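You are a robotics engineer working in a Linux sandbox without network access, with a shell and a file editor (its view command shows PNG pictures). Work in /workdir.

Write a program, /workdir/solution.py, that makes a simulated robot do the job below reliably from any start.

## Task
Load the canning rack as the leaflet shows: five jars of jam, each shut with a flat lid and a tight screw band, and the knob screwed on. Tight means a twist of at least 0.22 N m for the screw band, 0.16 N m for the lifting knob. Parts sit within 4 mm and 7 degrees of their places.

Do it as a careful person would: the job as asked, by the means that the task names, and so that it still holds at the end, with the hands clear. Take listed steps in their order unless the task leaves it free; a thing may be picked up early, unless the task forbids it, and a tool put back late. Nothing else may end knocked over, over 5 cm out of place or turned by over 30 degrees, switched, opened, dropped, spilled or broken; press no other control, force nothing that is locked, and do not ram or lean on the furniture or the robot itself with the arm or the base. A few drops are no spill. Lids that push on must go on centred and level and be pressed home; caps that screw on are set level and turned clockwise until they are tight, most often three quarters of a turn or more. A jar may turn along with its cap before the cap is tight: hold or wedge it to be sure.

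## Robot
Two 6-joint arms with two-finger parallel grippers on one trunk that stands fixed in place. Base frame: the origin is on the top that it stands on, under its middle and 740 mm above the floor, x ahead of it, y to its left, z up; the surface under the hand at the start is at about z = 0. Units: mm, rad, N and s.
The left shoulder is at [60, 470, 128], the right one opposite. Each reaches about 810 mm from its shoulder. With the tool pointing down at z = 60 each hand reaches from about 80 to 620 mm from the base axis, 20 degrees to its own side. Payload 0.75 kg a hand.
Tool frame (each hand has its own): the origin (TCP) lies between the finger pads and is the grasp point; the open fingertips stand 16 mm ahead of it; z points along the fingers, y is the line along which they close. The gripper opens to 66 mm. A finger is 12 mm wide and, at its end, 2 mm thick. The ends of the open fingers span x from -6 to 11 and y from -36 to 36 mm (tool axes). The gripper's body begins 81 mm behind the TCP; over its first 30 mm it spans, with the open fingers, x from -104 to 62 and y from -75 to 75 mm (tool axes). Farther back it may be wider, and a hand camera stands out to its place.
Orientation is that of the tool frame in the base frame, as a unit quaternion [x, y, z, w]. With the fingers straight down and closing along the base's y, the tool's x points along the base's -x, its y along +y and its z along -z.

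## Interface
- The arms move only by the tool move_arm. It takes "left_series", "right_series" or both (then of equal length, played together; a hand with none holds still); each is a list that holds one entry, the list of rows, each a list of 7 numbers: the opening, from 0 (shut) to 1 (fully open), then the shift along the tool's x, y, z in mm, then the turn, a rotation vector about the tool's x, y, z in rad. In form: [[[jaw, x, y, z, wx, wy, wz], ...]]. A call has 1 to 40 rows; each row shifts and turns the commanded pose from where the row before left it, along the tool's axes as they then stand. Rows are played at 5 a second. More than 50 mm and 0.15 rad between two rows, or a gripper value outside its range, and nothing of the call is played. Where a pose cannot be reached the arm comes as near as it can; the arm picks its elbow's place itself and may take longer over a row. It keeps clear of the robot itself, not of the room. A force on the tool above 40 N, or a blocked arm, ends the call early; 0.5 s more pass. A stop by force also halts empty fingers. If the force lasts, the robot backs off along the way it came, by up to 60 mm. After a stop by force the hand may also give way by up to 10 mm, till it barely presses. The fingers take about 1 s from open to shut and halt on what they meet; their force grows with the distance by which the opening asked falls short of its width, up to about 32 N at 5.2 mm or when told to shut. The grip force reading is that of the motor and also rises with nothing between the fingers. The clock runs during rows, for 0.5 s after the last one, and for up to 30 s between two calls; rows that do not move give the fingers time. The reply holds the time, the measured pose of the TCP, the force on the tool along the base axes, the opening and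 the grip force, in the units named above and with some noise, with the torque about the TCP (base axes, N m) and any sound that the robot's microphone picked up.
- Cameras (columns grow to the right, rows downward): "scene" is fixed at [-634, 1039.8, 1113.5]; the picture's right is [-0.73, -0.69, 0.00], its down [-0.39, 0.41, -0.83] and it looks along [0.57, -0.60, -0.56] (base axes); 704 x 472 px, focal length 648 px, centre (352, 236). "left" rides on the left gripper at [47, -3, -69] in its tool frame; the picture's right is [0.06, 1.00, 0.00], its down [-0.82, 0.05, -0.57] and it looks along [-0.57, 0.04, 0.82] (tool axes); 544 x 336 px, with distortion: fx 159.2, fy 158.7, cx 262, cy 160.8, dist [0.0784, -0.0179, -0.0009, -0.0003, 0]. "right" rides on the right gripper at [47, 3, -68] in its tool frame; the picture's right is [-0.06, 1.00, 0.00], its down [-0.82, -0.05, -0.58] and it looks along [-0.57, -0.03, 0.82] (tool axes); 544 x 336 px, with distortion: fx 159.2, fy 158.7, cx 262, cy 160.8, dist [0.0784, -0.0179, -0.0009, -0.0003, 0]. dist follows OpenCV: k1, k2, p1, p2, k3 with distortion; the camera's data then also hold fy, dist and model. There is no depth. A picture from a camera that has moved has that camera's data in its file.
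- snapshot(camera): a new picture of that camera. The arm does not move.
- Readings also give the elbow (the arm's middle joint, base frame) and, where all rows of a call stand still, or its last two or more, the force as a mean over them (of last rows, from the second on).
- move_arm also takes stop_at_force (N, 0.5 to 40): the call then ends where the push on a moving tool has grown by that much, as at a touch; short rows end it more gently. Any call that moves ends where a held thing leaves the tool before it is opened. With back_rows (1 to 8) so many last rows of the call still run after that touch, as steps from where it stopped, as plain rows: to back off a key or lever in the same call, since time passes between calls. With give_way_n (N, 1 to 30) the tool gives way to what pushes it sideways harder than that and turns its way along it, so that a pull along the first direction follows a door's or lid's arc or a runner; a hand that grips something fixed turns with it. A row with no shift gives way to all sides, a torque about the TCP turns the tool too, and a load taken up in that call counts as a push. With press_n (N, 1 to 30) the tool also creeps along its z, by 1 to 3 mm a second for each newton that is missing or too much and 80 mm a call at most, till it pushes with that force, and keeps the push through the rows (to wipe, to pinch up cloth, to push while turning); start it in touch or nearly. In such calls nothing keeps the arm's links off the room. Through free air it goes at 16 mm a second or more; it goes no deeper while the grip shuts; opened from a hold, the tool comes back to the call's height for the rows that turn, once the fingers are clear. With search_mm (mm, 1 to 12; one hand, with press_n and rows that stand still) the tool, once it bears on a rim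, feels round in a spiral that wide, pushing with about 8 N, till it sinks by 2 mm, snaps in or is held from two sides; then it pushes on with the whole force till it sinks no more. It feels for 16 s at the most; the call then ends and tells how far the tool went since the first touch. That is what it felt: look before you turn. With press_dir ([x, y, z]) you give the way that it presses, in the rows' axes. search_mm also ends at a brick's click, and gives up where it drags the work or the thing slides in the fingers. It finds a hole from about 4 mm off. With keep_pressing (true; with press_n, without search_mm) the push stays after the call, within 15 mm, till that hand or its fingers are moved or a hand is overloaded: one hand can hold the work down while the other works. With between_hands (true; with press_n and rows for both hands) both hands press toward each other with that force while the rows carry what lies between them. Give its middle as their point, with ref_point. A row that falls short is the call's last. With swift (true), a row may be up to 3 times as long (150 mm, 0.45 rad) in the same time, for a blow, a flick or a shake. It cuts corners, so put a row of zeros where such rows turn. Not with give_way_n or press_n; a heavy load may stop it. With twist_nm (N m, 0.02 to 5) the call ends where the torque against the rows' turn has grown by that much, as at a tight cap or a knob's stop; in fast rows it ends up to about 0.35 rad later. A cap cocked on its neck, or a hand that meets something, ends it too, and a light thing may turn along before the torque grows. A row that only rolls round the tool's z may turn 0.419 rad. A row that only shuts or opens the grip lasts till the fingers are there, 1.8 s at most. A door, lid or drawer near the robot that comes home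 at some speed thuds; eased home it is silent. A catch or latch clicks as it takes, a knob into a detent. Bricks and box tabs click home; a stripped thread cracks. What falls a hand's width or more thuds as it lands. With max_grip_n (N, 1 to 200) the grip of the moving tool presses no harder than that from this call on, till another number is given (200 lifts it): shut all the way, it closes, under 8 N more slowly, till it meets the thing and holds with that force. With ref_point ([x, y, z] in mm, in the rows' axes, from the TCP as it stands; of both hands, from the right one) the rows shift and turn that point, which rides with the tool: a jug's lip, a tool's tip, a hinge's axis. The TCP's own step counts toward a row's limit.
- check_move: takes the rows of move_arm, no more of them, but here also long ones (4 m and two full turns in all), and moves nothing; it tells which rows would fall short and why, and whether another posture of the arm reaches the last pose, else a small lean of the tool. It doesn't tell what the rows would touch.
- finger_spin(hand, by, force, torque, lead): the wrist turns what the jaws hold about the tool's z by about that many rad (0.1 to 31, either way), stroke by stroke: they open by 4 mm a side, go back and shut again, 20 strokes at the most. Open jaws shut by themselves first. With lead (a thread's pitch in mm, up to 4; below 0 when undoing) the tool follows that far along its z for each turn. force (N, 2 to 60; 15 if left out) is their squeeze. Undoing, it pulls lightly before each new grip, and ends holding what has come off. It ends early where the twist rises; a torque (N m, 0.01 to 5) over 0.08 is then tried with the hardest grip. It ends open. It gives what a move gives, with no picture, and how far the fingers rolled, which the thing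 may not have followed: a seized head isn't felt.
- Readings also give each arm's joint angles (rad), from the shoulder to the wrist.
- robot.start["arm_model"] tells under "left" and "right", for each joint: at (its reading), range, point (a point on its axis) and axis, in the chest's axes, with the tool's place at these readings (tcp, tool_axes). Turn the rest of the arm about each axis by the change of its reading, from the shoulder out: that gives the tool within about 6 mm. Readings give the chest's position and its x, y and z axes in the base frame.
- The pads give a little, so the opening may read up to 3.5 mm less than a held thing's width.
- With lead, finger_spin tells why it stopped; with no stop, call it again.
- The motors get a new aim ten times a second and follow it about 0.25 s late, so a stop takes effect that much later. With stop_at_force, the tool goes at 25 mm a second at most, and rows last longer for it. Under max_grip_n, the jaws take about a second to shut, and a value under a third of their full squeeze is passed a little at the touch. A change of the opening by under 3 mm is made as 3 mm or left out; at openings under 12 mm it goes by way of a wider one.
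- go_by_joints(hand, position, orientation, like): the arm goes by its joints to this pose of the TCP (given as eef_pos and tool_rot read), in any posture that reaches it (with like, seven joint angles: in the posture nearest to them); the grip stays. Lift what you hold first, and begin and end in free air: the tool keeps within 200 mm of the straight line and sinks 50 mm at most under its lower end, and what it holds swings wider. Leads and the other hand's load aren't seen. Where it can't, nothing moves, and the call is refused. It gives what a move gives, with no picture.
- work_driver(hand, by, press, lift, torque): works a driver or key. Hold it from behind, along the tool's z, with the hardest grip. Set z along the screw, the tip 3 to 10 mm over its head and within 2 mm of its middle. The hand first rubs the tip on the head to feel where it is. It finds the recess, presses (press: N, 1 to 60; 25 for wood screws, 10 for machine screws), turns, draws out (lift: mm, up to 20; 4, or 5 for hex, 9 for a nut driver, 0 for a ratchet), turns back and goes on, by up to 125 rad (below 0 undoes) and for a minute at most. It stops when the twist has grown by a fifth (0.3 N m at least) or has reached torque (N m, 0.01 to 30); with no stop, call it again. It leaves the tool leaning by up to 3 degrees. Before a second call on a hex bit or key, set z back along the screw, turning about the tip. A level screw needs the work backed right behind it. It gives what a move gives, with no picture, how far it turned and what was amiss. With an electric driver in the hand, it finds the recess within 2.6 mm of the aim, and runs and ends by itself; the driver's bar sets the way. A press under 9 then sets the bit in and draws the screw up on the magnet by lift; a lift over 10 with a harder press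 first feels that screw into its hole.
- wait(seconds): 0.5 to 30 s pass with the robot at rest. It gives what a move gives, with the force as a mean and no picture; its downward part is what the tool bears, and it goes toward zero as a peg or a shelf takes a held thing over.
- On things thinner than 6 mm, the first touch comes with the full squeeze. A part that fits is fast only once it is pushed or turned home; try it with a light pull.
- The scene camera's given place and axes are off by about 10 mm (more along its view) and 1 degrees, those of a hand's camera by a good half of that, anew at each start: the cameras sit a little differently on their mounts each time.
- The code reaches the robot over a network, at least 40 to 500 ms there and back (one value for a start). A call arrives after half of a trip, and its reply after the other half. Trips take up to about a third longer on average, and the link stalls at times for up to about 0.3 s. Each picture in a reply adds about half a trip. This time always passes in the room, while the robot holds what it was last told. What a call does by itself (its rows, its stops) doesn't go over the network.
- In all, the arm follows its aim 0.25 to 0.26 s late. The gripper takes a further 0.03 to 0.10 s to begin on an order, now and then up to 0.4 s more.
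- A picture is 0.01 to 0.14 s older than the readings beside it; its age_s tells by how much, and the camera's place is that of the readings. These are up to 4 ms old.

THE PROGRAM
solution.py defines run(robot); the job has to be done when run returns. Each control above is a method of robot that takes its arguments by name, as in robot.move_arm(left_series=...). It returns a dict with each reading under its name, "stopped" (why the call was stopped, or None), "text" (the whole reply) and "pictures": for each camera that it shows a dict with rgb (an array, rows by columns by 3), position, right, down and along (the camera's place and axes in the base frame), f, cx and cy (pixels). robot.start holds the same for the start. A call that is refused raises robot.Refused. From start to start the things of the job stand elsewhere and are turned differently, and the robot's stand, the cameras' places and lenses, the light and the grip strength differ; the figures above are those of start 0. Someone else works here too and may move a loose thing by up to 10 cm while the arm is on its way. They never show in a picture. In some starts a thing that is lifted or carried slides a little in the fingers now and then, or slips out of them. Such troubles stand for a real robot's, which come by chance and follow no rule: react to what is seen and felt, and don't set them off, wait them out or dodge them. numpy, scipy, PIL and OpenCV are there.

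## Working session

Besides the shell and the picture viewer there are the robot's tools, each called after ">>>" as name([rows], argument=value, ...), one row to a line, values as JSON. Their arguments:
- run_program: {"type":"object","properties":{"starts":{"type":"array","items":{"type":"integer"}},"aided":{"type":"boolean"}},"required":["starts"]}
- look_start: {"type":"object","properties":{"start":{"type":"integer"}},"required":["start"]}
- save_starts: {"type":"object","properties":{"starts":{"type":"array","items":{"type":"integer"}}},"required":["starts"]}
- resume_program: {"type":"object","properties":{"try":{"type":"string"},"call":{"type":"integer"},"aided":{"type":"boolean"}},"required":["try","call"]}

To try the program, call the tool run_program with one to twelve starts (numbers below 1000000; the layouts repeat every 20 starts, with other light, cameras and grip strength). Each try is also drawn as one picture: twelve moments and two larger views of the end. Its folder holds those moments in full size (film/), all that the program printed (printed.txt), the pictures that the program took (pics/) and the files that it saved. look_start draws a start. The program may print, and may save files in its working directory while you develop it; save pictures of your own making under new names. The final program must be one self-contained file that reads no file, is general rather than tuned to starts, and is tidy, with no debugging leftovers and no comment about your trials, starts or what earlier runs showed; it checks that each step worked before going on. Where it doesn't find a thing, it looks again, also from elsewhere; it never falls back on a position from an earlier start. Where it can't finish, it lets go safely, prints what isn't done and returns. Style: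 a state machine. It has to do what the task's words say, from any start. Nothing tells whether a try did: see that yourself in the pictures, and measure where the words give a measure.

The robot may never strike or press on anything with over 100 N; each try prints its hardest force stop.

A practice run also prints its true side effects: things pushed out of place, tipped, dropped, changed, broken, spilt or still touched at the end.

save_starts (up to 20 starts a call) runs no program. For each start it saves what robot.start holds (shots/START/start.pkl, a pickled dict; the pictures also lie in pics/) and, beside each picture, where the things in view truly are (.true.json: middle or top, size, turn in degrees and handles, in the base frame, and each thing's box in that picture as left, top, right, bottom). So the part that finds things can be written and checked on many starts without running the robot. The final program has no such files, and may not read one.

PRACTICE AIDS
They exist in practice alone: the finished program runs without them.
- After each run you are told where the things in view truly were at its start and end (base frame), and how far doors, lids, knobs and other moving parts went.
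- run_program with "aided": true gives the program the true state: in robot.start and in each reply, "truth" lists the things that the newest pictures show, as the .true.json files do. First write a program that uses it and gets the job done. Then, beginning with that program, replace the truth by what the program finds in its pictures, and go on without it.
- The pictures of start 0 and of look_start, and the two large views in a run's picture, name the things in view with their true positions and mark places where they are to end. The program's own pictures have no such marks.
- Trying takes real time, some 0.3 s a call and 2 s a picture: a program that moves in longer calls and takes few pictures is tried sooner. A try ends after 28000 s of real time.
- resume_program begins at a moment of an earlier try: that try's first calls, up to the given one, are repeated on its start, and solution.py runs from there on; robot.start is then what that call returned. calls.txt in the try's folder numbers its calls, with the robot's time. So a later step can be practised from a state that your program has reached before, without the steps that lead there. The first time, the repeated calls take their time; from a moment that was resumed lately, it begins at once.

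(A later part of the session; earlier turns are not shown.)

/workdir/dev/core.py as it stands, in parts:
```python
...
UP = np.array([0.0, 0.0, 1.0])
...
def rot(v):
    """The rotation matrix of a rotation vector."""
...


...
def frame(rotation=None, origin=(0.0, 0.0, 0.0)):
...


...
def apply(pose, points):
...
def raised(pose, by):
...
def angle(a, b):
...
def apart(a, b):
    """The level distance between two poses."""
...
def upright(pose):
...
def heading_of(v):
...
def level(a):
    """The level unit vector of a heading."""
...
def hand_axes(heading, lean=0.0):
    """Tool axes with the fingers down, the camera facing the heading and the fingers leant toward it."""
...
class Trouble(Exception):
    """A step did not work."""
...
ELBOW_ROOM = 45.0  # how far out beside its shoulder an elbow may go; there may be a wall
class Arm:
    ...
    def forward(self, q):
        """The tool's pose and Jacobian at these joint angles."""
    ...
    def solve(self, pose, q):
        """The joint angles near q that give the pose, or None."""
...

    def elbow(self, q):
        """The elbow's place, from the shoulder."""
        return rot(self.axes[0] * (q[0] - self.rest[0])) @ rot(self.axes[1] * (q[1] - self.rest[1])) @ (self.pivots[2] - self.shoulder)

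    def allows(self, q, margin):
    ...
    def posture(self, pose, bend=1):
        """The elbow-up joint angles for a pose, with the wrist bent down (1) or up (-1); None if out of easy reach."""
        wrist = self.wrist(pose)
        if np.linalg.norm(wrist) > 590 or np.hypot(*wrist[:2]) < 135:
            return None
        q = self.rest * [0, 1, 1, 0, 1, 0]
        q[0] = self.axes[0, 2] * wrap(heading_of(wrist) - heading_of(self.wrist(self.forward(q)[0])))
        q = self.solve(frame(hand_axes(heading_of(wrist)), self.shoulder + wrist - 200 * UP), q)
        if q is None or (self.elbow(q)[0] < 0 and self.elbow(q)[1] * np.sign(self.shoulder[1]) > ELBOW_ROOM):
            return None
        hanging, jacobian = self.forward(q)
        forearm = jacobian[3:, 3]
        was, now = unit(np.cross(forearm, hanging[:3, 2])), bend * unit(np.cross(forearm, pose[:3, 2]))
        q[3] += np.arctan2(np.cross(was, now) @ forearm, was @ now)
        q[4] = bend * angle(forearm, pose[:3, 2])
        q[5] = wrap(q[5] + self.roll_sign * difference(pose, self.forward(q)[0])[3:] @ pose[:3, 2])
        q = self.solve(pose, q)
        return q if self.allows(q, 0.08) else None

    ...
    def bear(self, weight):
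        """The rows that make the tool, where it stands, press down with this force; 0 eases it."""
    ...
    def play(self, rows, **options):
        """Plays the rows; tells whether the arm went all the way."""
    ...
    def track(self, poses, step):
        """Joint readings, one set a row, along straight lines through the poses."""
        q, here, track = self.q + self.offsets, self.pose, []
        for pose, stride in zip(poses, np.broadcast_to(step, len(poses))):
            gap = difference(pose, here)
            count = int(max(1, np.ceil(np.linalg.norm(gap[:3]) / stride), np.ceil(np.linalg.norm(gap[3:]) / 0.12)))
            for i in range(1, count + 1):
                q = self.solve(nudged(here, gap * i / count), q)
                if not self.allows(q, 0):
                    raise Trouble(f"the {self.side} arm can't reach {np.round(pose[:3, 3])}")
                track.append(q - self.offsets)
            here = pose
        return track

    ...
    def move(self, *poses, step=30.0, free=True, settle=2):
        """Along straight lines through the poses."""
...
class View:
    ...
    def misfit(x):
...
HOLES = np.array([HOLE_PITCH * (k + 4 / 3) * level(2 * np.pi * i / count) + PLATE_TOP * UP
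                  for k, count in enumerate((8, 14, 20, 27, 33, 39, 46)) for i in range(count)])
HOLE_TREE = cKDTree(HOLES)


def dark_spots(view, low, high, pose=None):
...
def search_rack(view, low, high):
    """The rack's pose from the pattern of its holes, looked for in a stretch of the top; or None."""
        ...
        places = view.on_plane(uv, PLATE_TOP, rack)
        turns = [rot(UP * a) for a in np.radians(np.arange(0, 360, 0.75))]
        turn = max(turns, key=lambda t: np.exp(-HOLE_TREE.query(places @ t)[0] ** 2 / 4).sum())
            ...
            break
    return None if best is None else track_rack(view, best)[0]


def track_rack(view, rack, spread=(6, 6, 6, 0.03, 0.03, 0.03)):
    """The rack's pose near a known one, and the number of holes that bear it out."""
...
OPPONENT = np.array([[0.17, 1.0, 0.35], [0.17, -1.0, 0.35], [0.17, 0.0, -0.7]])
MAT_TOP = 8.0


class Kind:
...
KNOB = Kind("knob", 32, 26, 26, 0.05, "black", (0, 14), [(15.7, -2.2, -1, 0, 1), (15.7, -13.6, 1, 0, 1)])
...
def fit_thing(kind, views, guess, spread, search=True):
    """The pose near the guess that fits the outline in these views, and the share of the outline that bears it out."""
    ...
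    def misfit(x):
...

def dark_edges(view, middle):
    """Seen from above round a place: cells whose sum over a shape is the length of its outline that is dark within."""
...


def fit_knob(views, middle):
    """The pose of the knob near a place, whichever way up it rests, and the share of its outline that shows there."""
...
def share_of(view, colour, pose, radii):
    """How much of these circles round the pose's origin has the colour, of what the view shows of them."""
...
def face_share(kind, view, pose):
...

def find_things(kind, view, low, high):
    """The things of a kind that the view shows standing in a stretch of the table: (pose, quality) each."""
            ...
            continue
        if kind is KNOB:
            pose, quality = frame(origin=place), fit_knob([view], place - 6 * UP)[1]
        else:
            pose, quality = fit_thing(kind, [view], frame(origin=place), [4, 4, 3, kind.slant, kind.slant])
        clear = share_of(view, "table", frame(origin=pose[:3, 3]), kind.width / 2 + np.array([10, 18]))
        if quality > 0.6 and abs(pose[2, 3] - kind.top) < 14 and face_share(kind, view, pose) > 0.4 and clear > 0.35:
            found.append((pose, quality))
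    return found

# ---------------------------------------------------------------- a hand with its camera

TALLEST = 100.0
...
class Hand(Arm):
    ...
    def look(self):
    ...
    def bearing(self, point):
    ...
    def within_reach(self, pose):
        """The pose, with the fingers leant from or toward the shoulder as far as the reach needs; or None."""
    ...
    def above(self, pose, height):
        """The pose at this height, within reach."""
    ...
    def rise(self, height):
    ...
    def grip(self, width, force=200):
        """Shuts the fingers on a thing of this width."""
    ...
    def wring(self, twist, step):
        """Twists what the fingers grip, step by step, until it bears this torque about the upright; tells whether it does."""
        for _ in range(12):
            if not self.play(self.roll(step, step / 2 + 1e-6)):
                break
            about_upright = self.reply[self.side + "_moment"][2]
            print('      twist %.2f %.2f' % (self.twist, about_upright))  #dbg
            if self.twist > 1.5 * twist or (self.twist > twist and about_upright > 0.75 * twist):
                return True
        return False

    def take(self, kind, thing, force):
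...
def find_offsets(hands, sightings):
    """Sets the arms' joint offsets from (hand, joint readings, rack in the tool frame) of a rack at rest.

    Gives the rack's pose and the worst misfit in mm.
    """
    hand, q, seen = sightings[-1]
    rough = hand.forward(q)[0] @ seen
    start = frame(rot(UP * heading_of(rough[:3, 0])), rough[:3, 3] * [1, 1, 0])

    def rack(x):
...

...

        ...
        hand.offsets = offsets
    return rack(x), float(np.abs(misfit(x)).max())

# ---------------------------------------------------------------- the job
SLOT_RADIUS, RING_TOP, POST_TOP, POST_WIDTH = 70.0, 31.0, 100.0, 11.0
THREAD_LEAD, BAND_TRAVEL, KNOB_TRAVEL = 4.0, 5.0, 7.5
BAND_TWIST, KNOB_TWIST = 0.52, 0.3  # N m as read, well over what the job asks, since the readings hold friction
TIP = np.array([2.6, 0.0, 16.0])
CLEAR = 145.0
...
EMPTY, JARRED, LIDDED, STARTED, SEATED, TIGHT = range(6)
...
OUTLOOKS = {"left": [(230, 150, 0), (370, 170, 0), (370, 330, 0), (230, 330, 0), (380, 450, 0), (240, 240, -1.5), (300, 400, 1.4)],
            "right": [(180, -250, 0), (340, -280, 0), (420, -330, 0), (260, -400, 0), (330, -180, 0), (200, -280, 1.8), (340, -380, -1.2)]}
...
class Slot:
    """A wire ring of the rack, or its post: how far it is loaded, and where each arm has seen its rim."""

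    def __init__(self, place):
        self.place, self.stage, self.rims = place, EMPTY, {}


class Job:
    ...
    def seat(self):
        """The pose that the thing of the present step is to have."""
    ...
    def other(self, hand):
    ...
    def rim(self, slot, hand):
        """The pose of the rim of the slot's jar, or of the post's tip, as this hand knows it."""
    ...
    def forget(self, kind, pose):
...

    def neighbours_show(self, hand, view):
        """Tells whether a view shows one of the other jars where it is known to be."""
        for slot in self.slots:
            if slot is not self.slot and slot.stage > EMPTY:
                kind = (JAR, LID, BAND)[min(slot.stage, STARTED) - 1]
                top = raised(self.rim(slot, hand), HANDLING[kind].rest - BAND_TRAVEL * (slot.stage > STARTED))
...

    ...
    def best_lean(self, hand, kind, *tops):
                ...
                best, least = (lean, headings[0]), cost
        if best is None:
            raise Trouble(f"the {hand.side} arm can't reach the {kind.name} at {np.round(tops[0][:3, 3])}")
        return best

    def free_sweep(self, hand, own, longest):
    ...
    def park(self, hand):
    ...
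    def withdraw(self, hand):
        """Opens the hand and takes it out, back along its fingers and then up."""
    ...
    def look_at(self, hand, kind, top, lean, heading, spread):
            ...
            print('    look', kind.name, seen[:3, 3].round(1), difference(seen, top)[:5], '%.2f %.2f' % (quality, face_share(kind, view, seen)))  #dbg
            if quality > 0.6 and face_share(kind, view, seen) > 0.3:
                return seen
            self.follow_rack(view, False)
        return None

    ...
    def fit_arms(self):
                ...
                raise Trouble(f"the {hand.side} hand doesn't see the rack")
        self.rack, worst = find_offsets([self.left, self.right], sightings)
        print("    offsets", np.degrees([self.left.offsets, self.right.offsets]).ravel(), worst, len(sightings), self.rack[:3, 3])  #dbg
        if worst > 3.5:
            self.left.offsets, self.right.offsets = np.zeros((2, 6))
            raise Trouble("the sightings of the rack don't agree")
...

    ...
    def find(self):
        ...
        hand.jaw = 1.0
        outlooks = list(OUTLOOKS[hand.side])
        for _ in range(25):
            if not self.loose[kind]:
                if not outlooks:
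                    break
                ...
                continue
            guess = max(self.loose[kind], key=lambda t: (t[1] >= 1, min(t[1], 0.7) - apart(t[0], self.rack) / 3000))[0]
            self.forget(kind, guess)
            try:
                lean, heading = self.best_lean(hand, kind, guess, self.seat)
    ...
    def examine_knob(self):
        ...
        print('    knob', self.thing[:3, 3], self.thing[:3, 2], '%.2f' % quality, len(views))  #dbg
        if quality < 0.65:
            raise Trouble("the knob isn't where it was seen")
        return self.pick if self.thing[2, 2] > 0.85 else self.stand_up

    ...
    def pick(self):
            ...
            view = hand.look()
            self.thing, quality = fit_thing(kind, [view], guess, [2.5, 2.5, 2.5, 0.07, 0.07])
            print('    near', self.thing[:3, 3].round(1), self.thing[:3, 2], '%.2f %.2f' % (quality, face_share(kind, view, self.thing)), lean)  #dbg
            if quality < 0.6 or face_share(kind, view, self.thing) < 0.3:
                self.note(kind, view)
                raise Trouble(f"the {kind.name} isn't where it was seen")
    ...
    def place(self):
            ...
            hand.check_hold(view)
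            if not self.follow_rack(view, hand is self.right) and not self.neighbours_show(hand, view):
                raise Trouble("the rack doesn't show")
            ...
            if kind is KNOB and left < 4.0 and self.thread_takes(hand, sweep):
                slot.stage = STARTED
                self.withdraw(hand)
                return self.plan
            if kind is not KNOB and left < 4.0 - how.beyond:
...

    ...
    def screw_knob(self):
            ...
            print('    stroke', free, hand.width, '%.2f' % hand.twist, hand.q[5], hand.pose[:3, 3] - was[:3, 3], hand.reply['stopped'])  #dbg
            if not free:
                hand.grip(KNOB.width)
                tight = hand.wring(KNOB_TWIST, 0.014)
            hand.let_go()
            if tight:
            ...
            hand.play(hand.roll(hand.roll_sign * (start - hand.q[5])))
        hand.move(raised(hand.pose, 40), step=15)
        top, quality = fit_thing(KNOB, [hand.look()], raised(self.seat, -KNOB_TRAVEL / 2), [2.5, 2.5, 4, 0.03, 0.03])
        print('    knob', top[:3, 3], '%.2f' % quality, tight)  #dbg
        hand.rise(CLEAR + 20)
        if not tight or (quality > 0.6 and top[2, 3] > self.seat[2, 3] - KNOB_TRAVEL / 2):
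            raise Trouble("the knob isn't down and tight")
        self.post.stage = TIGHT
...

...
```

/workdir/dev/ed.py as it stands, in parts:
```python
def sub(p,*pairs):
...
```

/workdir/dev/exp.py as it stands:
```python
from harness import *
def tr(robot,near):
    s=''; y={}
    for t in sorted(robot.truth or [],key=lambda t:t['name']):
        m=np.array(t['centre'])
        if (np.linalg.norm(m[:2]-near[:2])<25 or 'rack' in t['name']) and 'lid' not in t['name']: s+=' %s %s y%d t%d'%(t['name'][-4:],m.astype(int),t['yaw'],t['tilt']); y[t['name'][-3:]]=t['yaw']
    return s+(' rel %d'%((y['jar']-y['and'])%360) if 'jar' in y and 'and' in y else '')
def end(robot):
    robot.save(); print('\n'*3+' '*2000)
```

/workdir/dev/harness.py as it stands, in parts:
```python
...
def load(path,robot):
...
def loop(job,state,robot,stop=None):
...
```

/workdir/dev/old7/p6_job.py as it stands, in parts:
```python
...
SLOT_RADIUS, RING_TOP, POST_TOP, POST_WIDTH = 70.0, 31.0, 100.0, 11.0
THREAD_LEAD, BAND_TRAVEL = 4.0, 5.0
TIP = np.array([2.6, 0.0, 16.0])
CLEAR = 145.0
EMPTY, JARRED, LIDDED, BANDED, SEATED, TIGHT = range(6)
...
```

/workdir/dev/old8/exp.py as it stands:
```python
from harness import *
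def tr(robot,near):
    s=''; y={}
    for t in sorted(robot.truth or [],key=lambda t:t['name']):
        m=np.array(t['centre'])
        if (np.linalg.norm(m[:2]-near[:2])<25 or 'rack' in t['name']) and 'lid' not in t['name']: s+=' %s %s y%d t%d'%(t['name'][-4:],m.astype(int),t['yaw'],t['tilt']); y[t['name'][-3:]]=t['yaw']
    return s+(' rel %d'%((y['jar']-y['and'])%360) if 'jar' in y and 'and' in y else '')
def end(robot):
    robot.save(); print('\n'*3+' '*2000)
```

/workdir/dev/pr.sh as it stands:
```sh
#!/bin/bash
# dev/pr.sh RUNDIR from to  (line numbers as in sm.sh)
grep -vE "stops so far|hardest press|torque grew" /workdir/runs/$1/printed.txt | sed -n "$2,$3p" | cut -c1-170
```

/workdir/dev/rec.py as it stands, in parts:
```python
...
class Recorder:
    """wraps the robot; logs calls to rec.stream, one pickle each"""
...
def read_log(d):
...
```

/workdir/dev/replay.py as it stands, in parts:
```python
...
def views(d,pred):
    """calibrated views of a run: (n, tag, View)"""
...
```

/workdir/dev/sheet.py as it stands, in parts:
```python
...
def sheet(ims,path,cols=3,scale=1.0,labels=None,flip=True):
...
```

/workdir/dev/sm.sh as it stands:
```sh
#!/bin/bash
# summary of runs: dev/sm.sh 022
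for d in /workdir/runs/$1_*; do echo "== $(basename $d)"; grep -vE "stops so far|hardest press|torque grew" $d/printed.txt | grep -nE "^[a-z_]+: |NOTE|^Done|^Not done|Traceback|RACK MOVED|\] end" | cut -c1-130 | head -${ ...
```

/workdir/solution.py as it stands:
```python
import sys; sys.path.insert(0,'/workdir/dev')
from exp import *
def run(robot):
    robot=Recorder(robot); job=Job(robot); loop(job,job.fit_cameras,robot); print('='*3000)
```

```bash
cd /workdir; dev/pr.sh 022_start119 472 575 | grep -v inch | tr -s ' ' | tr '\n' '|' | sed 's/| twist/,/g' | tr '|' '\n' | cut -c1-150; for s in 100 107 111 114; do echo == $s; grep -A40 "screw_knob knob" runs/022_start$s/printed.txt | grep -E "stroke|twist|  knob" | tr -s ' ' | tr '\n' '|' | sed 's/| twist/,/g' | tr '|' '\n' | sed 's/stopped in row/row/; s/(right hand): the torque grew by the amount asked; the commanded pose is now the measured one//' | tail -4; done
```

```text
 twist 0.48 0.45, 0.66 0.55
[818] plan band 2 t=1368
[819] find knob t=1372
 guess [ 454. -384. 26.] [0. 0. 1.] 0.0 2.215145750296267
[823] examine_knob knob t=1381
 knob [ 463.77 -387.76 22.92] [0. 0. 1.] 0.95 3
[829] pick knob t=1400
 near [ 463. -387.2 22.6] [ 0.05 -0.02 1. ] 1.00 0.21 0.0
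pick: the knob isn't where it was seen
 TROUBLE
[831] recover knob t=1408
[835] plan knob t=1414
[835] find knob t=1414
 guess [ 474. -392. 26.] [0. 0. 1.] 0.0 1.5864560958757417
[837] examine_knob knob t=1417
 knob [ 463.65 -387.86 22.73] [0. 0. 1.] 0.94 3
[843] pick knob t=1434
 near [ 462.5 -387.9 22.3] [0.02 0.02 1. ] 0.99 0.93 0.0
 at [1.47 0.01 1.26] [ 0. -0.01 -0. ]
 held [-0.9 -0. 0.9] [ 0.03 0. -1. ] 1.00 was [-0.7 0. 1. ] [ 0.01 -0. -1. ] 30.4
[852] place knob t=1452
 held [-1. 0. 1.3] [ 0.05 0. -1. ] 0.87 was [-0.9 -0. 0.9] [ 0.03 0. -1. ] 30.4
 rack 50 72 [-1.86 -0.71 -0.57 0. 0. 0.01]
 down -2.0 [-0.16 -0.01 -0.48] [-1.3, -5.4, 4.6]
 thread -2.1680982566425087 [-0.55 -0.25 -1.79] -0.022227500754790172 30.2
[863] plan knob t=1480
[863] screw_knob knob t=1480
 rack 43 64 [ 0. -0.51 -0.56 -0. 0. 0. ]
 stroke True 30.4 0.06 2.640702518498505 [-0.02 -0.25 -0.92] None
 stroke True 30.4 0.04 2.635291000807081 [ 0.26 -0.63 -0.65] None
 stroke True 30.4 0.07 2.6458965658811278 [-0.64 -0.2 -0.68] None
 stroke True 30.2 0.01 2.6369018946073615 [-1.17 -0.49 -0.73] None
 stroke True 30.4 0.03 2.643997518750621 [-2.9 2.45 -0.54] None
 stroke True 30.4 0.05 2.6319187902452708 [ 0.07 -2.5 -0.72] None, -0.15 -0.11, 0.01 0.01, 0.07 0.09, 0.24 0.22, 0.28 0.25, 0.15 0.12, 0.20 0.18, 0.16
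 knob [202.92 -46.69 118.71] 0.54 False
screw_knob: the knob isn't down and tight
 TROUBLE
[957] recover knob t=1644
[959] plan knob t=1646
[959] screw_knob knob t=1646
 rack 10 54 [-1.05 0.68 -0.44 -0. 0. -0. ]
 RACK MOVED [-1.58 0.63 0. 0. 0. -0.15], -0.13 -0.09, 0.08 0.04, 0.13 0.09, 0.23 0.19, 0.26 0.24, 0.25 0.21, 0.22 0.18, 0.27 0.23, 0.28 0.25, 0.31 0.3
 knob [202.98 -46.79 117.57] 0.61 True
[978] plan knob t=1670
[978] finish knob t=1670
Done: five jars are shut tight in the rack, and the knob is screwed on.
[979] end [5, 5, 5, 5, 5] 5
======================================================================================================================================================
== 100
 stroke True 30.6 0.07 2.606034820950953 [-0.12 -1.25 -0.63] None
 stroke True 30.6 0.03 2.6110543757678246 [-1.07 0.14 -0.73] None
 stroke False 30.0 -0.08 -1.3261609259779257 [ 2.17 -2.47 -0.19] row 5 , -0.07 -0.07, 0.01 0.01, 0.16 0.16, 0.27 0.27, 0.29 0.29, 0.29 0.29, 0.33 0.33
 knob [203.78 -37.16 118.28] 0.60 True
== 107
 stroke True 30.5 0.06 2.574260055521944 [ 2.41 -3.47 -0.64] None
 stroke False 28.5 -0.16 -1.1363049132930494 [ 1.58 -3.33 -0.36] row 5 , -0.04 -0.04, 0.14 0.14, 0.21 0.21, 0.21 0.21, 0.27 0.27, 0.29 0.29, 0.26 0.26, 0.26 0.26, 0.23 0.23, 0.27 0.27, 0.10 0.10, 0.21 0.21
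 stroke False 30.5 -0.23 -2.5341282690432925 [-0.69 0.02 0.08] row 2 , -0.15 -0.15, -0.00 0.00, 0.06 0.06, 0.21 0.22, 0.33 0.34
 knob [205.74 -43.42 120.24] 0.46 True
== 111
 stroke True 30.4 0.07 2.5448935819919036 [ 0.68 -2.56 -0.49] None
 stroke True 30.4 0.02 2.545085220606868 [-3.58 3.07 -0.83] None
 stroke True 30.4 0.02 2.5548163221776665 [ 1.66 -2.7 -0.48] None
== 114
 stroke True 30.6 0.05 2.6150544622891227 [ 2.28 -3.47 -0.53] None
 stroke True 30.4 0.06 2.6228746728719154 [-3.33 2.41 -1.08] None
 stroke False 30.0 -0.12 -1.0297529516700732 [ 2.83 -2.88 0.02] row 6 , -0.05 -0.07, 0.13 0.12, 0.18 0.20, 0.22 0.24, 0.27 0.28, 0.25 0.22, 0.31 0.32
 knob [205.05 -50.21 124.1 ] 0.47 True
```

```bash
cd /workdir
python3 - <<'E'
import sys; sys.path.insert(0,'/workdir/dev')
from replay import *
ims=[]
job,V=views('022_start114',lambda k:k['n'] in (329,330) or k['n']>790)
for v in V: ims.append(v.raw)
job,V=views('022_start107',lambda k:k['n']>1372); ims+=[v.raw for v in V]
sheet(ims,'/workdir/v/a.png',3,1.0)
for name,k,r in read_log('/workdir/runs/022_start107')[1:]:
    if k['n']==439: print([l for l in r['text'].splitlines() if not l.startswith(('right','chest','time'))], len(k['left_series'][0]))
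job,V=views('022_start119',lambda k:12<k['n']<34)
for v in V:
    v.tool=job.hands[v.side].forward(job.hands[v.side].solve(v.tool,job.hands[v.side].posture(v.tool))-job.hands[v.side].offsets)[0]
    r=search_rack(v,(120,-220),(540,140))
    if r is not None: print(v.n,'%.2f'%heading_of(r[:3,0]),[track_rack(v,r@frame(rot(UP*a)))[1] for a in (0,.955,-.955,1.91,-1.91)])
E
```

```text
['left_eef_pos: [215.6, 400.1, 51.8]', 'left_tool_rot: [0.501, 0.859, -0.044, 0.091]', 'left_contact_force: [1.6, 0.4, 4.9]', 'left_moment: [-0.03, 0.28, 0.04]', 'left_width: 65.8', 'left_finger_force: 0.0', 'left_joint angles: [0.267, -0.572, 0.0, 2.726, 0.176, 0.843, -0.897]', 'left_elbow: [-48.9, 500.1, 412.1]', "left hand out of reach, approached as far as the arm can: row 2 (row 2: the arm would meet the robot's body; short by 13.0 mm and 0.017 rad)", "left joints allow a turn about the tool's z of: [0.0, -1.222]"] 5
15 -1.68 [118, 82, 76, 48, 49]
17 -1.67 [150, 112, 104, 67, 67]
19 -1.68 [143, 103, 97, 65, 63]
21 -1.67 [118, 77, 78, 48, 48]
23 -1.68 [127, 86, 79, 56, 50]
26 -1.67 [143, 103, 98, 63, 71]
28 -1.69 [147, 104, 101, 65, 65]
30 -1.69 [142, 103, 105, 65, 62]
32 -1.69 [125, 78, 87, 48, 58]
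```

View /workdir/v/a.png

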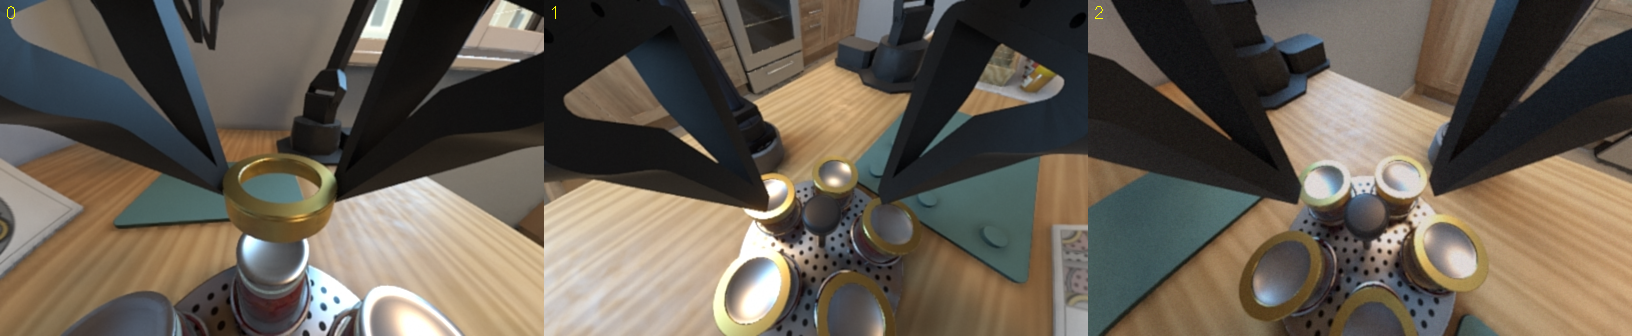

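```bash
cd /workdir; python3 - <<'E'
import sys; sys.path.insert(0,'dev')
from ed import sub
sub('p2_arm.py',
('''    def elbow(self, q):
        """The elbow's place, from the shoulder."""
        return rot(self.axes[0] * (q[0] - self.rest[0])) @ rot(self.axes[1] * (q[1] - self.rest[1])) @ (self.pivots[2] - self.shoulder)
''','''    def elbow_out(self, q):
        """How far the elbow stands out beside the shoulder, where it leans back."""
        elbow = rot(self.axes[0] * (q[0] - self.rest[0])) @ rot(self.axes[1] * (q[1] - self.rest[1])) @ (self.pivots[2] - self.shoulder)
        return elbow[1] * np.sign(self.shoulder[1]) if elbow[0] < 0 else 0.0
'''),
('''        if q is None or (self.elbow(q)[0] < 0 and self.elbow(q)[1] * np.sign(self.shoulder[1]) > ELBOW_ROOM):
''','''        if q is None or self.elbow_out(q) > ELBOW_ROOM:
'''),
('''        q, here, track = self.q + self.offsets, self.pose, []
''','''        q, here, track = self.q + self.offsets, self.pose, []
        room = max(ELBOW_ROOM + 6, self.elbow_out(q) + 1)
'''),
('''                if not self.allows(q, 0):
''','''                if not self.allows(q, 0) or self.elbow_out(q) > room:
'''))
sub('p3_view.py',
('''HOLE_TREE = cKDTree(HOLES)
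''','''HOLE_TREE = cKDTree(HOLES)
LOOKALIKE = 0.955  # a turn of the plate after which its outer holes lie nearly as before
'''),
('''    return None if best is None else track_rack(view, best)[0]
''','''    if best is None:
        return None
    return max((track_rack(view, best @ frame(rot(UP * LOOKALIKE * k))) for k in (0, 1, -1, 2, -2)), key=lambda f: f[1])[0]
'''))
sub('p4_things.py',
('''def dark_edges(view, middle):''','''def fit_standing(kind, view, guess, spread, slant):
    """Fits a thing that may stand tilted. One view can feign a tilt, so an upright fit goes first if it is as good."""
    straight = fit_thing(kind, [view], upright(guess), [spread, spread, spread, 0.02, 0.02])
    tilted = fit_thing(kind, [view], guess, [spread, spread, spread, slant, slant])
    return tilted if tilted[1] > straight[1] + 0.04 and angle(tilted[0][:3, 2], UP) < 0.55 else straight


def dark_edges(view, middle):'''),
('''def find_things(kind, view, low, high):''','''def is_there(kind, view, pose, quality):
    """Tells whether a fit bears a thing out. Glare may take the colour of its face."""
    return quality > 0.85 or (quality > 0.6 and face_share(kind, view, pose) > 0.3)


def find_things(kind, view, low, high):'''),
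('''        if kind is KNOB:
            pose, quality = frame(origin=place), fit_knob([view], place - 6 * UP)[1]
        else:
            pose, quality = fit_thing(kind, [view], frame(origin=place), [4, 4, 3, kind.slant, kind.slant])
        clear = share_of(view, "table", frame(origin=pose[:3, 3]), kind.width / 2 + np.array([10, 18]))
        if quality > 0.6 and abs(pose[2, 3] - kind.top) < 14 and face_share(kind, view, pose) > 0.4 and clear > 0.35:
            found.append((pose, quality))
''','''        if kind is KNOB:
            pose, quality = fit_knob([view], place - 6 * UP)
            pose = frame(origin=[*apply(pose, -7 * UP)[:2], kind.top])
        else:
            pose, quality = fit_standing(kind, view, frame(origin=place), 4, kind.slant)
        if quality < 0.6 or abs(pose[2, 3] - kind.top) > 14 or (kind is not KNOB and face_share(kind, view, pose) < 0.4):
            continue
        table = share_of(view, "table", frame(origin=pose[:3, 3]), kind.width / 2 + np.array([10, 18]))
        if table > (0.8 if pose[0, 3] > FAR_SIDE else 0.35) or (kind is KNOB and quality > 0.68 and pose[0, 3] < FAR_SIDE):
            found.append((pose, quality))
'''),
('''MAT_TOP = 8.0
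''','''MAT_TOP = 8.0
FAR_SIDE = 540.0  # beyond it stand the leaflet, with its pictures of the things, and maybe a wall
'''))
sub('p5_hand.py',
('''        """Twists what the fingers grip, step by step, until it bears this torque about the upright; tells whether it does."""
        for _ in range(12):
''','''        """Twists what the fingers grip, step by step, until it bears this torque about the upright; tells whether it does.

        Where the fingers slip before that, several readings of three quarters of it will do.
        """
        shares = []
        for _ in range(12):
'''),
('''            if self.twist > 1.5 * twist or (self.twist > twist and about_upright > 0.75 * twist):
                return True
        return False
''','''            shares.append(min(self.twist, about_upright / 0.75) / twist)
            if shares[-1] > 1 or self.twist > 1.5 * twist:
                return True
        return sum(share > 0.75 for share in shares) >= 3
'''),
('''    Gives the rack's pose and the worst misfit in mm.
    """
    hand, q, seen = sightings[-1]
    rough = hand.forward(q)[0] @ seen
''','''    Gives the rack's pose and the hands of the sightings that agree with it.
    """
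    roughs = [hand.forward(q)[0] @ seen for hand, q, seen in sightings]
    rough = min(roughs, key=lambda r: sum(angle(r[:3, 0], other[:3, 0]) for other in roughs))
'''),
('''    return rack(x), float(np.abs(misfit(x)).max())
''','''    print("    misfit", np.abs(misfit(x)).reshape(-1, 6).max(1))  #dbg
    return rack(x), [s[0] for s, errors in zip(sightings, misfit(x).reshape(-1, 6)) if np.abs(errors).max() < 3.5]
'''))
sub('p6_job.py',
('''        self.rack, worst = find_offsets([self.left, self.right], sightings)
        print("    offsets", np.degrees([self.left.offsets, self.right.offsets]).ravel(), worst, len(sightings), self.rack[:3, 3])  #dbg
        if worst > 3.5:
''','''        self.rack, agreeing = find_offsets([self.left, self.right], sightings)
        print("    offsets", np.degrees([self.left.offsets, self.right.offsets]).ravel(), len(sightings), self.rack[:3, 3])  #dbg
        if len(agreeing) < len(sightings) - 1 or min(map(agreeing.count, self.hands.values())) < 3:
'''),
('''    def neighbours_show(self, hand, view):
        """Tells whether a view shows one of the other jars where it is known to be."""
        for slot in self.slots:
            if slot is not self.slot and slot.stage > EMPTY:
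''','''    def jar_shows(self, hand, view):
        """Tells whether a view shows one of the rack's jars where it is known to be."""
        for slot in self.slots:
            if slot.stage > EMPTY:
'''),
('''not self.neighbours_show(hand, view)''','''not self.jar_shows(hand, view)'''),
('''            if quality > 0.6 and face_share(kind, view, seen) > 0.3:
                return seen
''','''            if is_there(kind, view, seen, quality):
                return seen
'''),
('''        outlooks = list(OUTLOOKS[hand.side])
        for _ in range(25):
            if not self.loose[kind]:
''','''        outlooks, tried = list(OUTLOOKS[hand.side]), []
        for _ in range(25):
            guesses = [t for t in self.loose[kind] if sum(apart(t[0], pose) < 20 for pose in tried) < 2]
            if not guesses:
'''),
('''            guess = max(self.loose[kind], key=lambda t: (t[1] >= 1, min(t[1], 0.7) - apart(t[0], self.rack) / 3000))[0]
            self.forget(kind, guess)
''','''            guess = max(guesses, key=lambda t: (t[1] >= 1, min(t[1], 0.7) - apart(t[0], self.rack) / 3000))[0]
            self.forget(kind, guess)
            tried.append(guess)
'''),
('''        if quality < 0.65:
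            raise Trouble("the knob isn't where it was seen")
''','''        if quality < 0.55:
            raise Trouble("the knob isn't where it was seen")
'''),
('''            self.thing, quality = fit_thing(kind, [view], guess, [2.5, 2.5, 2.5, 0.07, 0.07])
''','''            self.thing, quality = fit_standing(kind, view, guess, 2.5, 0.07)
'''),
('''            if quality < 0.6 or face_share(kind, view, self.thing) < 0.3:
''','''            if not is_there(kind, view, self.thing, quality):
'''),
('''        self.place, self.stage, self.rims = place, EMPTY, {}
''','''        self.place, self.stage, self.rims, self.turned = place, EMPTY, {}, 0.0
'''),
('''    """A wire ring of the rack, or its post: how far it is loaded, and where each arm has seen its rim."""''',
'''    """A wire ring of the rack, or its post: how far it is loaded and screwed, and where each arm has seen its rim."""'''),
('''                slot.stage = STARTED
                self.withdraw(hand)
''','''                slot.stage, slot.turned = STARTED, sweep
                self.withdraw(hand)
'''),
('''            if not free:
                hand.grip(KNOB.width)
                tight = hand.wring(KNOB_TWIST, 0.014)
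''','''            self.post.turned += hand.roll_sign * (hand.q[5] - start)
            if not free:
                hand.grip(KNOB.width)
                hand.play(hand.bear(12))  # the push keeps the rack from turning along
                tight = hand.wring(KNOB_TWIST, 0.014)
'''),
('''        hand.move(raised(hand.pose, 40), step=15)
        top, quality = fit_thing(KNOB, [hand.look()], raised(self.seat, -KNOB_TRAVEL / 2), [2.5, 2.5, 4, 0.03, 0.03])
        print('    knob', top[:3, 3], '%.2f' % quality, tight)  #dbg
        hand.rise(CLEAR + 20)
        if not tight or (quality > 0.6 and top[2, 3] > self.seat[2, 3] - KNOB_TRAVEL / 2):
''','''        hand.move(raised(hand.pose, 30), hand.above(hand.pose, CLEAR + 20), step=[15, 30])
        print('    knob', self.post.turned, tight)  #dbg
        if not tight or self.post.turned < 0.75 * KNOB_THREAD:
'''),
('''THREAD_LEAD, BAND_TRAVEL, KNOB_TRAVEL = 4.0, 5.0, 7.5
''','''THREAD_LEAD, BAND_TRAVEL = 4.0, 5.0
KNOB_THREAD = 12 * np.pi  # the turn that takes the knob down the post
'''))
E
python3 dev/build.py; grep -n "KNOB_TRAVEL\|elbow(" dev/core.py; cd dev; time python3 dettest.py 2>&1 | cut -c1-700
```

```text
0.3911558604295455
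canning jar hits [ 0  1 11 22 46 20] miss [] 
 fp 16 [('20', 7, [353.0, -219.0, 72.0], 0.6), ('21', 8, [387.0, -219.0, 75.0], 0.64), ('21', 8, [214.0, -272.0, 75.0], 0.6), ('22', 10, [364.0, -367.0, 72.0], 0.62), ('23', 7, [343.0, -176.0, 73.0], 0.61), ('25', 1, [439.0, -237.0, 74.0], 0.62), ('25', 10, [420.0, -254.0, 73.0], 0.62), ('26', 10, [409.0, -264.0, 78.0], 0.62), ('27', 8, [393.0, -198.0, 76.0], 0.61), ('28', 1, [440.0, -230.0, 71.0], 0.62), ('30', 1, [411.0, -217.0, 73.0], 0.67), ('30', 8, [307.0, -213.0, 78.0], 0.62), ('31', 8, [201.0, -201.0, 72.0], 0.65), ('34', 8, [311.0, -218.0, 72.0], 0.64), ('35', 1, [421.0, -301.0, 73.0], 0.62), ('35', 8, [324.0, -187.0, 71.0], 0.73)]
   near z mean 0.67 sd 1.04 tilt err up [1.16 2.42 3.3 ] tilted [ 0.4  2.2  1.   4.1  1.   0.3  0.4  0.  -1.5 -0.1  1.5  0.4  1.5  1.8] q [0.81 0.9  0.94]
   both z mean 0.60 sd 1.12 tilt err up [1.51 3.15 5.01] tilted [ 0.9  1.9  1.3  3.2 -0.5  0.7  1.  -0.5 -1.8  0.7  1.9  0.5  2.5  2.3] q [0.79 0.85 0.9 ]
flat lid hits [ 0  1 12 21 49 17] miss [] 
 fp 1 [('39', 0, [504.0, 128.0, 25.0], 0.6)]
   near z mean 0.43 sd 0.58 tilt err up [0.64 1.11 1.3 ] tilted [] q [0.81 0.87 0.96]
   both z mean 0.67 sd 0.74 tilt err up [0.78 1.33 1.41] tilted [] q [0.82 0.91 0.97]
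screw band hits [ 0  4 18 31 36 11] miss [] 
 fp 0 []
   near z mean 0.10 sd 0.78 tilt err up [0.27 0.56 0.69] tilted [-0.6  0.7  0.8  0.4 -0.7  0.1  1.   0.7  1.6  0.  -0.5  1.  -0.4  0.3 -0.5  1.3  0.3  0.1 -0.5] q [0.85 0.9  0.94]
   both z mean -0.14 sd 0.87 tilt err up [0.33 0.73 0.92] tilted [-0.3  0.5  0.7  0.4 -0.5  0.2  0.8  0.6  1.3 -0.   0.3  1.  -0.3  0.2 -0.4  1.   0.6  0.1 -0.5] q [0.78 0.85 0.92]
lifting knob hits [0 0 3 4 3] miss [] 
 fp 0 []
   near z mean 0.53 sd 1.33 tilt err up [2.11 2.42 2.5 ] tilted [] q [0.9  0.91 0.94]
   both z mean 0.46 sd 1.23 tilt err up [3.01 3.03 3.03] tilted [] q [0.87 0.88 0.95]
real	2m53.402s
user	2m52.233s
sys	0m0.586s
```

```bash
cd /workdir; cat > dev/res.py <<'E'
import sys,os; sys.path.insert(0,'/workdir/dev')
from exp import *
CK='/workdir/runs/022_start112/ck/713.pkl'
def run(robot):
    robot=Recorder(robot); job,name=load(CK,robot)
    for s in job.slots+[job.post]: s.__dict__.setdefault('turned',0.0)
    loop(job,getattr(job,name),robot)
    h=job.right; p=job.rim(job.post,h)
    for back,z,lean in ((70,170,0.3),(110,140,0.7)):
        a=h.bearing(p[:3,3]); h.fly(h.within_reach(frame(hand_axes(a,lean),p[:3,3]*[1,1,0]-back*level(a)+z*UP)),CLEAR); h.look()
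        print('TRUTH',[(t['centre'],t['tilt']) for t in robot.truth or [] if 'knob' in t['name']])
    job.park(h); print('='*3000)
E
cp dev/res.py solution.py; ls runs/022_start112/ck | tr '\n' ' ' | grep -o "7[01][0-9].pkl" | tr '\n' ' '
```

```text
713.pkl 714.pkl 
```

>>> resume_program(try="022_start112", call=713, aided=true)

```text
start 112: the program ran to its end; ended at 1558 s after 97 calls; force stops 0; side effects: none; picture: runs/023_start112/film.png
truly, at the start (base frame, mm): canning rack middle [330.0, -71.0, 50.0], turned -101.0 degrees; canning jar middle [230.0, -257.0, 41.0], turned 86.0 degrees; flat lid middle [248.0, 113.0, 19.0], turned 88.0 degrees; canning jar middle [316.0, -264.0, 41.0], turned 86.0 degrees; flat lid middle [332.0, 111.0, 19.0], turned 88.0 degrees; canning jar middle [402.0, -270.0, 41.0], turned 86.0 degrees; flat lid middle [416.0, 108.0, 19.0], turned 88.0 degrees; canning jar middle [187.0, -367.0, 41.0], turned -28.0 degrees; flat lid middle [251.0, 195.0, 19.0], turned 88.0 degrees; canning jar middle [300.0, -388.0, 41.0], turned -146.0 degrees; flat lid middle [335.0, 193.0, 19.0], turned 88.0 degrees; screw band middle [253.0, 277.0, 16.0], turned 88.0 degrees; screw band middle [337.0, 275.0, 16.0], turned 88.0 degrees; screw band middle [433.0, 226.0, 16.0], turned 74.0 degrees; screw band middle [256.0, 359.0, 16.0], turned 88.0 degrees; screw band middle [455.0, 355.0, 16.0], turned -144.0 degrees
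truly, at the end (base frame, mm): canning rack middle [204.0, -39.0, 50.0], turned -118.0 degrees; canning jar middle [254.0, 9.0, 39.0], turned -6.0 degrees; flat lid middle [267.0, -70.0, 72.0], turned -49.0 degrees; canning jar middle [174.0, 24.0, 39.0], turned 46.0 degrees; flat lid middle [136.0, -48.0, 72.0], turned -74.0 degrees; canning jar middle [267.0, -70.0, 39.0], turned 10.0 degrees; flat lid middle [254.0, 9.0, 72.0], turned -53.0 degrees; canning jar middle [136.0, -48.0, 39.0], turned 30.0 degrees; flat lid middle [174.0, 23.0, 72.0], turned -43.0 degrees; canning jar middle [194.0, -106.0, 39.0], turned 142.0 degrees; flat lid middle [194.0, -106.0, 72.0], turned -53.0 degrees; screw band middle [194.0, -106.0, 69.0], turned -145.0 degrees; screw band middle [267.0, -70.0, 69.0], turned 178.0 degrees; screw band middle [136.0, -48.0, 69.0], turned -177.0 degrees; screw band middle [254.0, 9.0, 69.0], turned -171.0 degrees; screw band middle [174.0, 24.0, 69.0], turned -36.0 degrees
======================================================================================================================================================================================================================================================================================================================================================================================================================================================================================================================================================================================================================================================================================================================================================================================================================================================================================================================================================================================================================================================================================================================================================================================================================================================================================================================================================================================================================================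=============================================================================================================================================================================================================================================================================================================================================================================================================================================================================================================================================================================================================================================================================================================================================================================================================================================================================================================================================================================================================================================================================================================================================================
```

```bash
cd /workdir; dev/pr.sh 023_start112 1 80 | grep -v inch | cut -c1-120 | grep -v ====
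```

```text
[713] plan band 2 t=1313
[714] find knob  t=1317
    guess [ 406.46 -383.41   26.  ] [0. 0. 1.] 0.0 2.2448446985274635
[718] examine_knob knob  t=1328
    knob [ 402.79 -382.26   33.61] [0. 0. 1.] 0.73 3
[724] pick knob  t=1349
    near [ 402.9 -382.6   34.7] [ 0.01 -0.01  1.  ] 0.82 1.00 0.0
    at [0.2  0.77 0.2 ] [ 0.01 -0.01  0.  ]
    held [ 0.4 -0.2  2. ] [-0.04 -0.01 -1.  ] 1.00 was [1.4 0.  1. ] [-0.01 -0.01 -1.  ] 30.3
[734] place knob  t=1369
    held [ 1.2 -0.2  1.3] [ 0.01 -0.01 -1.  ] 0.67 was [ 0.4 -0.2  2. ] [-0.04 -0.01 -1.  ] 30.3
    rack 45 68 [-1.47  0.22  0.21  0.    0.   -0.01]
      down -2.0 [ 0.2  -1.06 -0.11] [-1.9, -5.4, 1.2]
    thread -1.647996277172183 [ 0.5  -3.96 -1.62] -0.01561206049459555 30.3
[747] plan knob  t=1397
[747] screw_knob knob  t=1397
    rack 0 55 [0. 0. 0. 0. 0. 0.]
    rack 0 68 [0. 0. 0. 0. 0. 0.]
    stroke True 30.6 0.08 2.593986857830871 [-0.12 -2.08 -0.69] None
    stroke True 30.6 -0.02 2.5901564282175507 [-1.01  0.75 -0.64] None
    stroke True 30.6 0.03 2.5937553151569097 [-0.05 -1.1  -0.77] None
    stroke True 30.6 0.05 2.593867392033876 [-0.66  1.64 -0.86] None
    stroke True 30.6 0.06 2.5880610381226528 [-0.01 -0.42 -0.61] None
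    stroke True 30.6 0.03 2.5945016425999756 [-0.88  1.28 -0.65] None
      twist -0.19 -0.18
      twist -0.03 -0.02
      twist 0.12 0.14
      twist 0.22 0.24
      twist 0.26 0.27
      twist 0.25 0.25
      twist 0.23 0.24
      twist 0.26 0.25
      twist 0.28 0.29
      twist 0.33 0.34
    knob 37.5937799961343 True
[803] plan knob  t=1537
[803] finish knob  t=1537
Done: five jars are shut tight in the rack, and the knob is screwed on.
[804] end [5, 5, 5, 5, 5] 5
TRUTH []
TRUTH []
```

```bash
cd /workdir; sed -i "s/print('='\*3000)/print(' '*2600+'.')/" dev/full.py dev/res.py; cp dev/full.py solution.py; cat solution.py
```

```text
import sys; sys.path.insert(0,'/workdir/dev')
from exp import *
def run(robot):
    robot=Recorder(robot); job=Job(robot); loop(job,job.fit_cameras,robot); print(' '*2600+'.')
```

>>> run_program(starts=[121,122,123,124,125,126,128,129,130,133,135,136])

```text
start 121: the program ran to its end; ended at 1231 s after 768 calls; force stops 0; side effects: none; picture: runs/024_start121/film.png
truly, at the start (base frame, mm): canning rack middle [343.0, -54.0, 50.0], turned -94.0 degrees; canning jar middle [219.0, -230.0, 41.0], turned 155.0 degrees; flat lid middle [228.0, 123.0, 19.0], turned 87.0 degrees; canning jar middle [322.0, -238.0, 41.0], turned 88.0 degrees; flat lid middle [312.0, 118.0, 19.0], turned 87.0 degrees; canning jar middle [440.0, -255.0, 41.0], turned 109.0 degrees; flat lid middle [395.0, 113.0, 19.0], turned 87.0 degrees; canning jar middle [233.0, -320.0, 41.0], turned 88.0 degrees; flat lid middle [233.0, 204.0, 19.0], turned 87.0 degrees; canning jar middle [322.0, -345.0, 41.0], turned -18.0 degrees; flat lid middle [317.0, 199.0, 19.0], turned 87.0 degrees; screw band middle [238.0, 286.0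, 16.0], turned 87.0 degrees; screw band middle [314.0, 291.0, 16.0], turned 86.0 degrees; screw band middle [414.0, 212.0, 16.0], turned -145.0 degrees; screw band middle [231.0, 390.0, 16.0], turned 62.0 degrees; screw band middle [418.0, 355.0, 16.0], turned 3.0 degrees
truly, at the end (base frame, mm): canning rack middle [207.0, -43.0, 50.0], turned -119.0 degrees; canning jar middle [258.0, 3.0, 39.0], turned 37.0 degrees; flat lid middle [138.0, -51.0, 72.0], turned -62.0 degrees; canning jar middle [178.0, 19.0, 39.0], turned 59.0 degrees; flat lid middle [195.0, -110.0, 72.0], turned -52.0 degrees; canning jar middle [138.0, -50.0, 39.0], turned 60.0 degrees; flat lid middle [178.0, 19.0, 72.0], turned -64.0 degrees; canning jar middle [269.0, -75.0, 39.0], turned 31.0 degrees; flat lid middle [259.0, 3.0, 72.0], turned -64.0 degrees; canning jar middle [195.0, -110.0, 39.0], turned -101.0 degrees; flat lid middle [269.0, -76.0, 72.0], turned -66.0 degrees; screw band middle [195.0, -110.0, 69.0], turned -155.0 degrees; screw band middle [269.0, -75.0, 69.0], turned -175.0 degrees; screw band middle [138.0, -50.0, 69.0], turned -44.0 degrees; screw band middle [258.0, 3.0, 69.0], turned -179.0 degrees; screw band middle [178.0, 19.0, 69.0], turned 125.0 degrees
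                                                                                                                                                                                                                                                                                                                                                                                                                                                                                                                                                                                                                                                                                                                                                                                                                                                                                                                                                                                                                                                                                                                                                                                                                                                                                                                                                                                                                                                                                                                                                                                                                                                                                                                                                                                                                                                                                                                                                                                                                                                                                                                                                                                                                                                                                                                                                                                                                                                                                                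                                                                                                  .

start 122: the program ran to its end; ended at 721 s after 453 calls; force stops 0; side effects: none; picture: runs/024_start122/film.png
truly, at the start (base frame, mm): canning rack middle [361.0, -67.0, 50.0], turned -87.0 degrees; canning jar middle [254.0, -260.0, 41.0], turned 153.0 degrees; flat lid middle [301.0, 101.0, 19.0], turned 93.0 degrees; canning jar middle [367.0, -250.0, 41.0], turned 95.0 degrees; flat lid middle [385.0, 105.0, 19.0], turned 93.0 degrees; canning jar middle [484.0, -291.0, 41.0], turned 39.0 degrees; flat lid middle [469.0, 109.0, 19.0], turned 93.0 degrees; canning jar middle [290.0, -344.0, 41.0], turned 95.0 degrees; flat lid middle [297.0, 183.0, 19.0], turned 93.0 degrees; canning jar middle [400.0, -388.0, 39.0], turned 57.0 degrees; flat lid middle [381.0, 187.0, 19.0], turned 93.0 degrees; screw band middle [293.0, 265.0, 16.0], turned 93.0 degrees; screw band middle [377.0, 269.0, 16.0], turned 93.0 degrees; screw band middle [493.0, 255.0, 16.0], turned -99.0 degrees; screw band middle [290.0, 347.0, 16.0], turned 93.0 degrees; screw band middle [374.0, 351.0, 16.0], turned 93.0 degrees
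truly, at the end (base frame, mm): canning rack middle [199.0, -34.0, 50.0], turned -113.0 degrees; canning jar middle [245.0, 19.0, 39.0], turned 174.0 degrees; flat lid middle [194.0, -103.0, 72.0], turned 62.0 degrees; canning jar middle [163.0, 25.0, 39.0], turned 80.0 degrees; flat lid middle [263.0, -61.0, 72.0], turned 60.0 degrees; canning jar middle [132.0, -51.0, 39.0], turned 108.0 degrees; flat lid middle [132.0, -52.0, 72.0], turned 54.0 degrees; canning jar middle [263.0, -61.0, 39.0], turned 176.0 degrees; flat lid middle [245.0, 19.0, 72.0], turned 64.0 degrees; canning jar middle [194.0, -103.0, 39.0], turned 129.0 degrees; flat lid middle [216.0, -16.0, 47.0], turned 175.0 degrees; screw band middle [293.0, 265.0, 16.0], turned 93.0 degrees; screw band middle [377.0, 269.0, 16.0], turned 93.0 degrees; screw band middle [493.0, 255.0, 16.0], turned -99.0 degrees; screw band middle [290.0, 347.0, 16.0], turned 93.0 degrees; screw band middle [374.0, 351.0, 16.0], turned 93.0 degrees
                                                                                                                                                                                                                                                                                                                                                                                                                                                                                                                                                                                                                                                                                                                                                                                                                                                                                                                                                                                                                                                                                                                                                                                                                                                                                                                                                                                                                                         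                                                                                                                                                                                                                                                                                                                                                                                                                                                                                                                                                                                                                                                                                                                                                                                                                                                                                                                                                                                                                                                                                                                                                         .

start 123: the program ran to its end; ended at 1389 s after 804 calls; force stops 0; side effects: none; picture: runs/024_start123/film.png
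truly, at the start (base frame, mm): canning rack middle [371.0, -35.0, 50.0], turned -93.0 degrees; canning jar middle [286.0, -203.0, 41.0], turned 88.0 degrees; flat lid middle [297.0, 154.0, 19.0], turned 87.0 degrees; canning jar middle [372.0, -206.0, 41.0], turned 88.0 degrees; flat lid middle [381.0, 149.0, 19.0], turned 87.0 degrees; canning jar middle [458.0, -209.0, 41.0], turned 88.0 degrees; flat lid middle [465.0, 145.0, 19.0], turned 87.0 degrees; canning jar middle [260.0, -317.0, 41.0], turned 20.0 degrees; flat lid middle [301.0, 235.0, 19.0], turned 87.0 degrees; canning jar middle [381.0, -333.0, 41.0], turned 56.0 degrees; flat lid middle [385.0, 231.0, 19.0], turned 87.0 degrees; screw band middle [305.0, 317.0, 16.0], turned 87.0 degrees; screw band middle [389.0, 313.0, 16.0], turned 87.0 degrees; screw band middle [510.0, 274.0, 16.0], turned -118.0 degrees; screw band middle [310.0, 399.0, 16.0], turned 87.0 degrees; screw band middle [396.0, 439.0, 14.0], turned 66.0 degrees
truly, at the end (base frame, mm): canning rack middle [213.0, -34.0, 50.0], turned -121.0 degrees; canning jar middle [265.0, 12.0, 39.0], turned -24.0 degrees; flat lid middle [265.0, 11.0, 72.0], turned -46.0 degrees; canning jar middle [186.0, 29.0, 39.0], turned 42.0 degrees; flat lid middle [144.0, -40.0, 72.0], turned -88.0 degrees; canning jar middle [144.0, -39.0, 39.0], turned -50.0 degrees; flat lid middle [187.0, 29.0, 72.0], turned -64.0 degrees; canning jar middle [274.0, -69.0, 39.0], turned -45.0 degrees; flat lid middle [199.0, -100.0, 72.0], turned -81.0 degrees; canning jar middle [199.0, -100.0, 39.0], turned -24.0 degrees; flat lid middle [274.0, -69.0, 72.0], turned -90.0 degrees; screw band middle [199.0, -100.0, 69.0], turned 159.0 degrees; screw band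 middle [274.0, -69.0, 69.0], turned 175.0 degrees; screw band middle [186.0, 29.0, 69.0], turned -4.0 degrees; screw band middle [265.0, 12.0, 69.0], turned 149.0 degrees; screw band middle [144.0, -39.0, 69.0], turned 119.0 degrees
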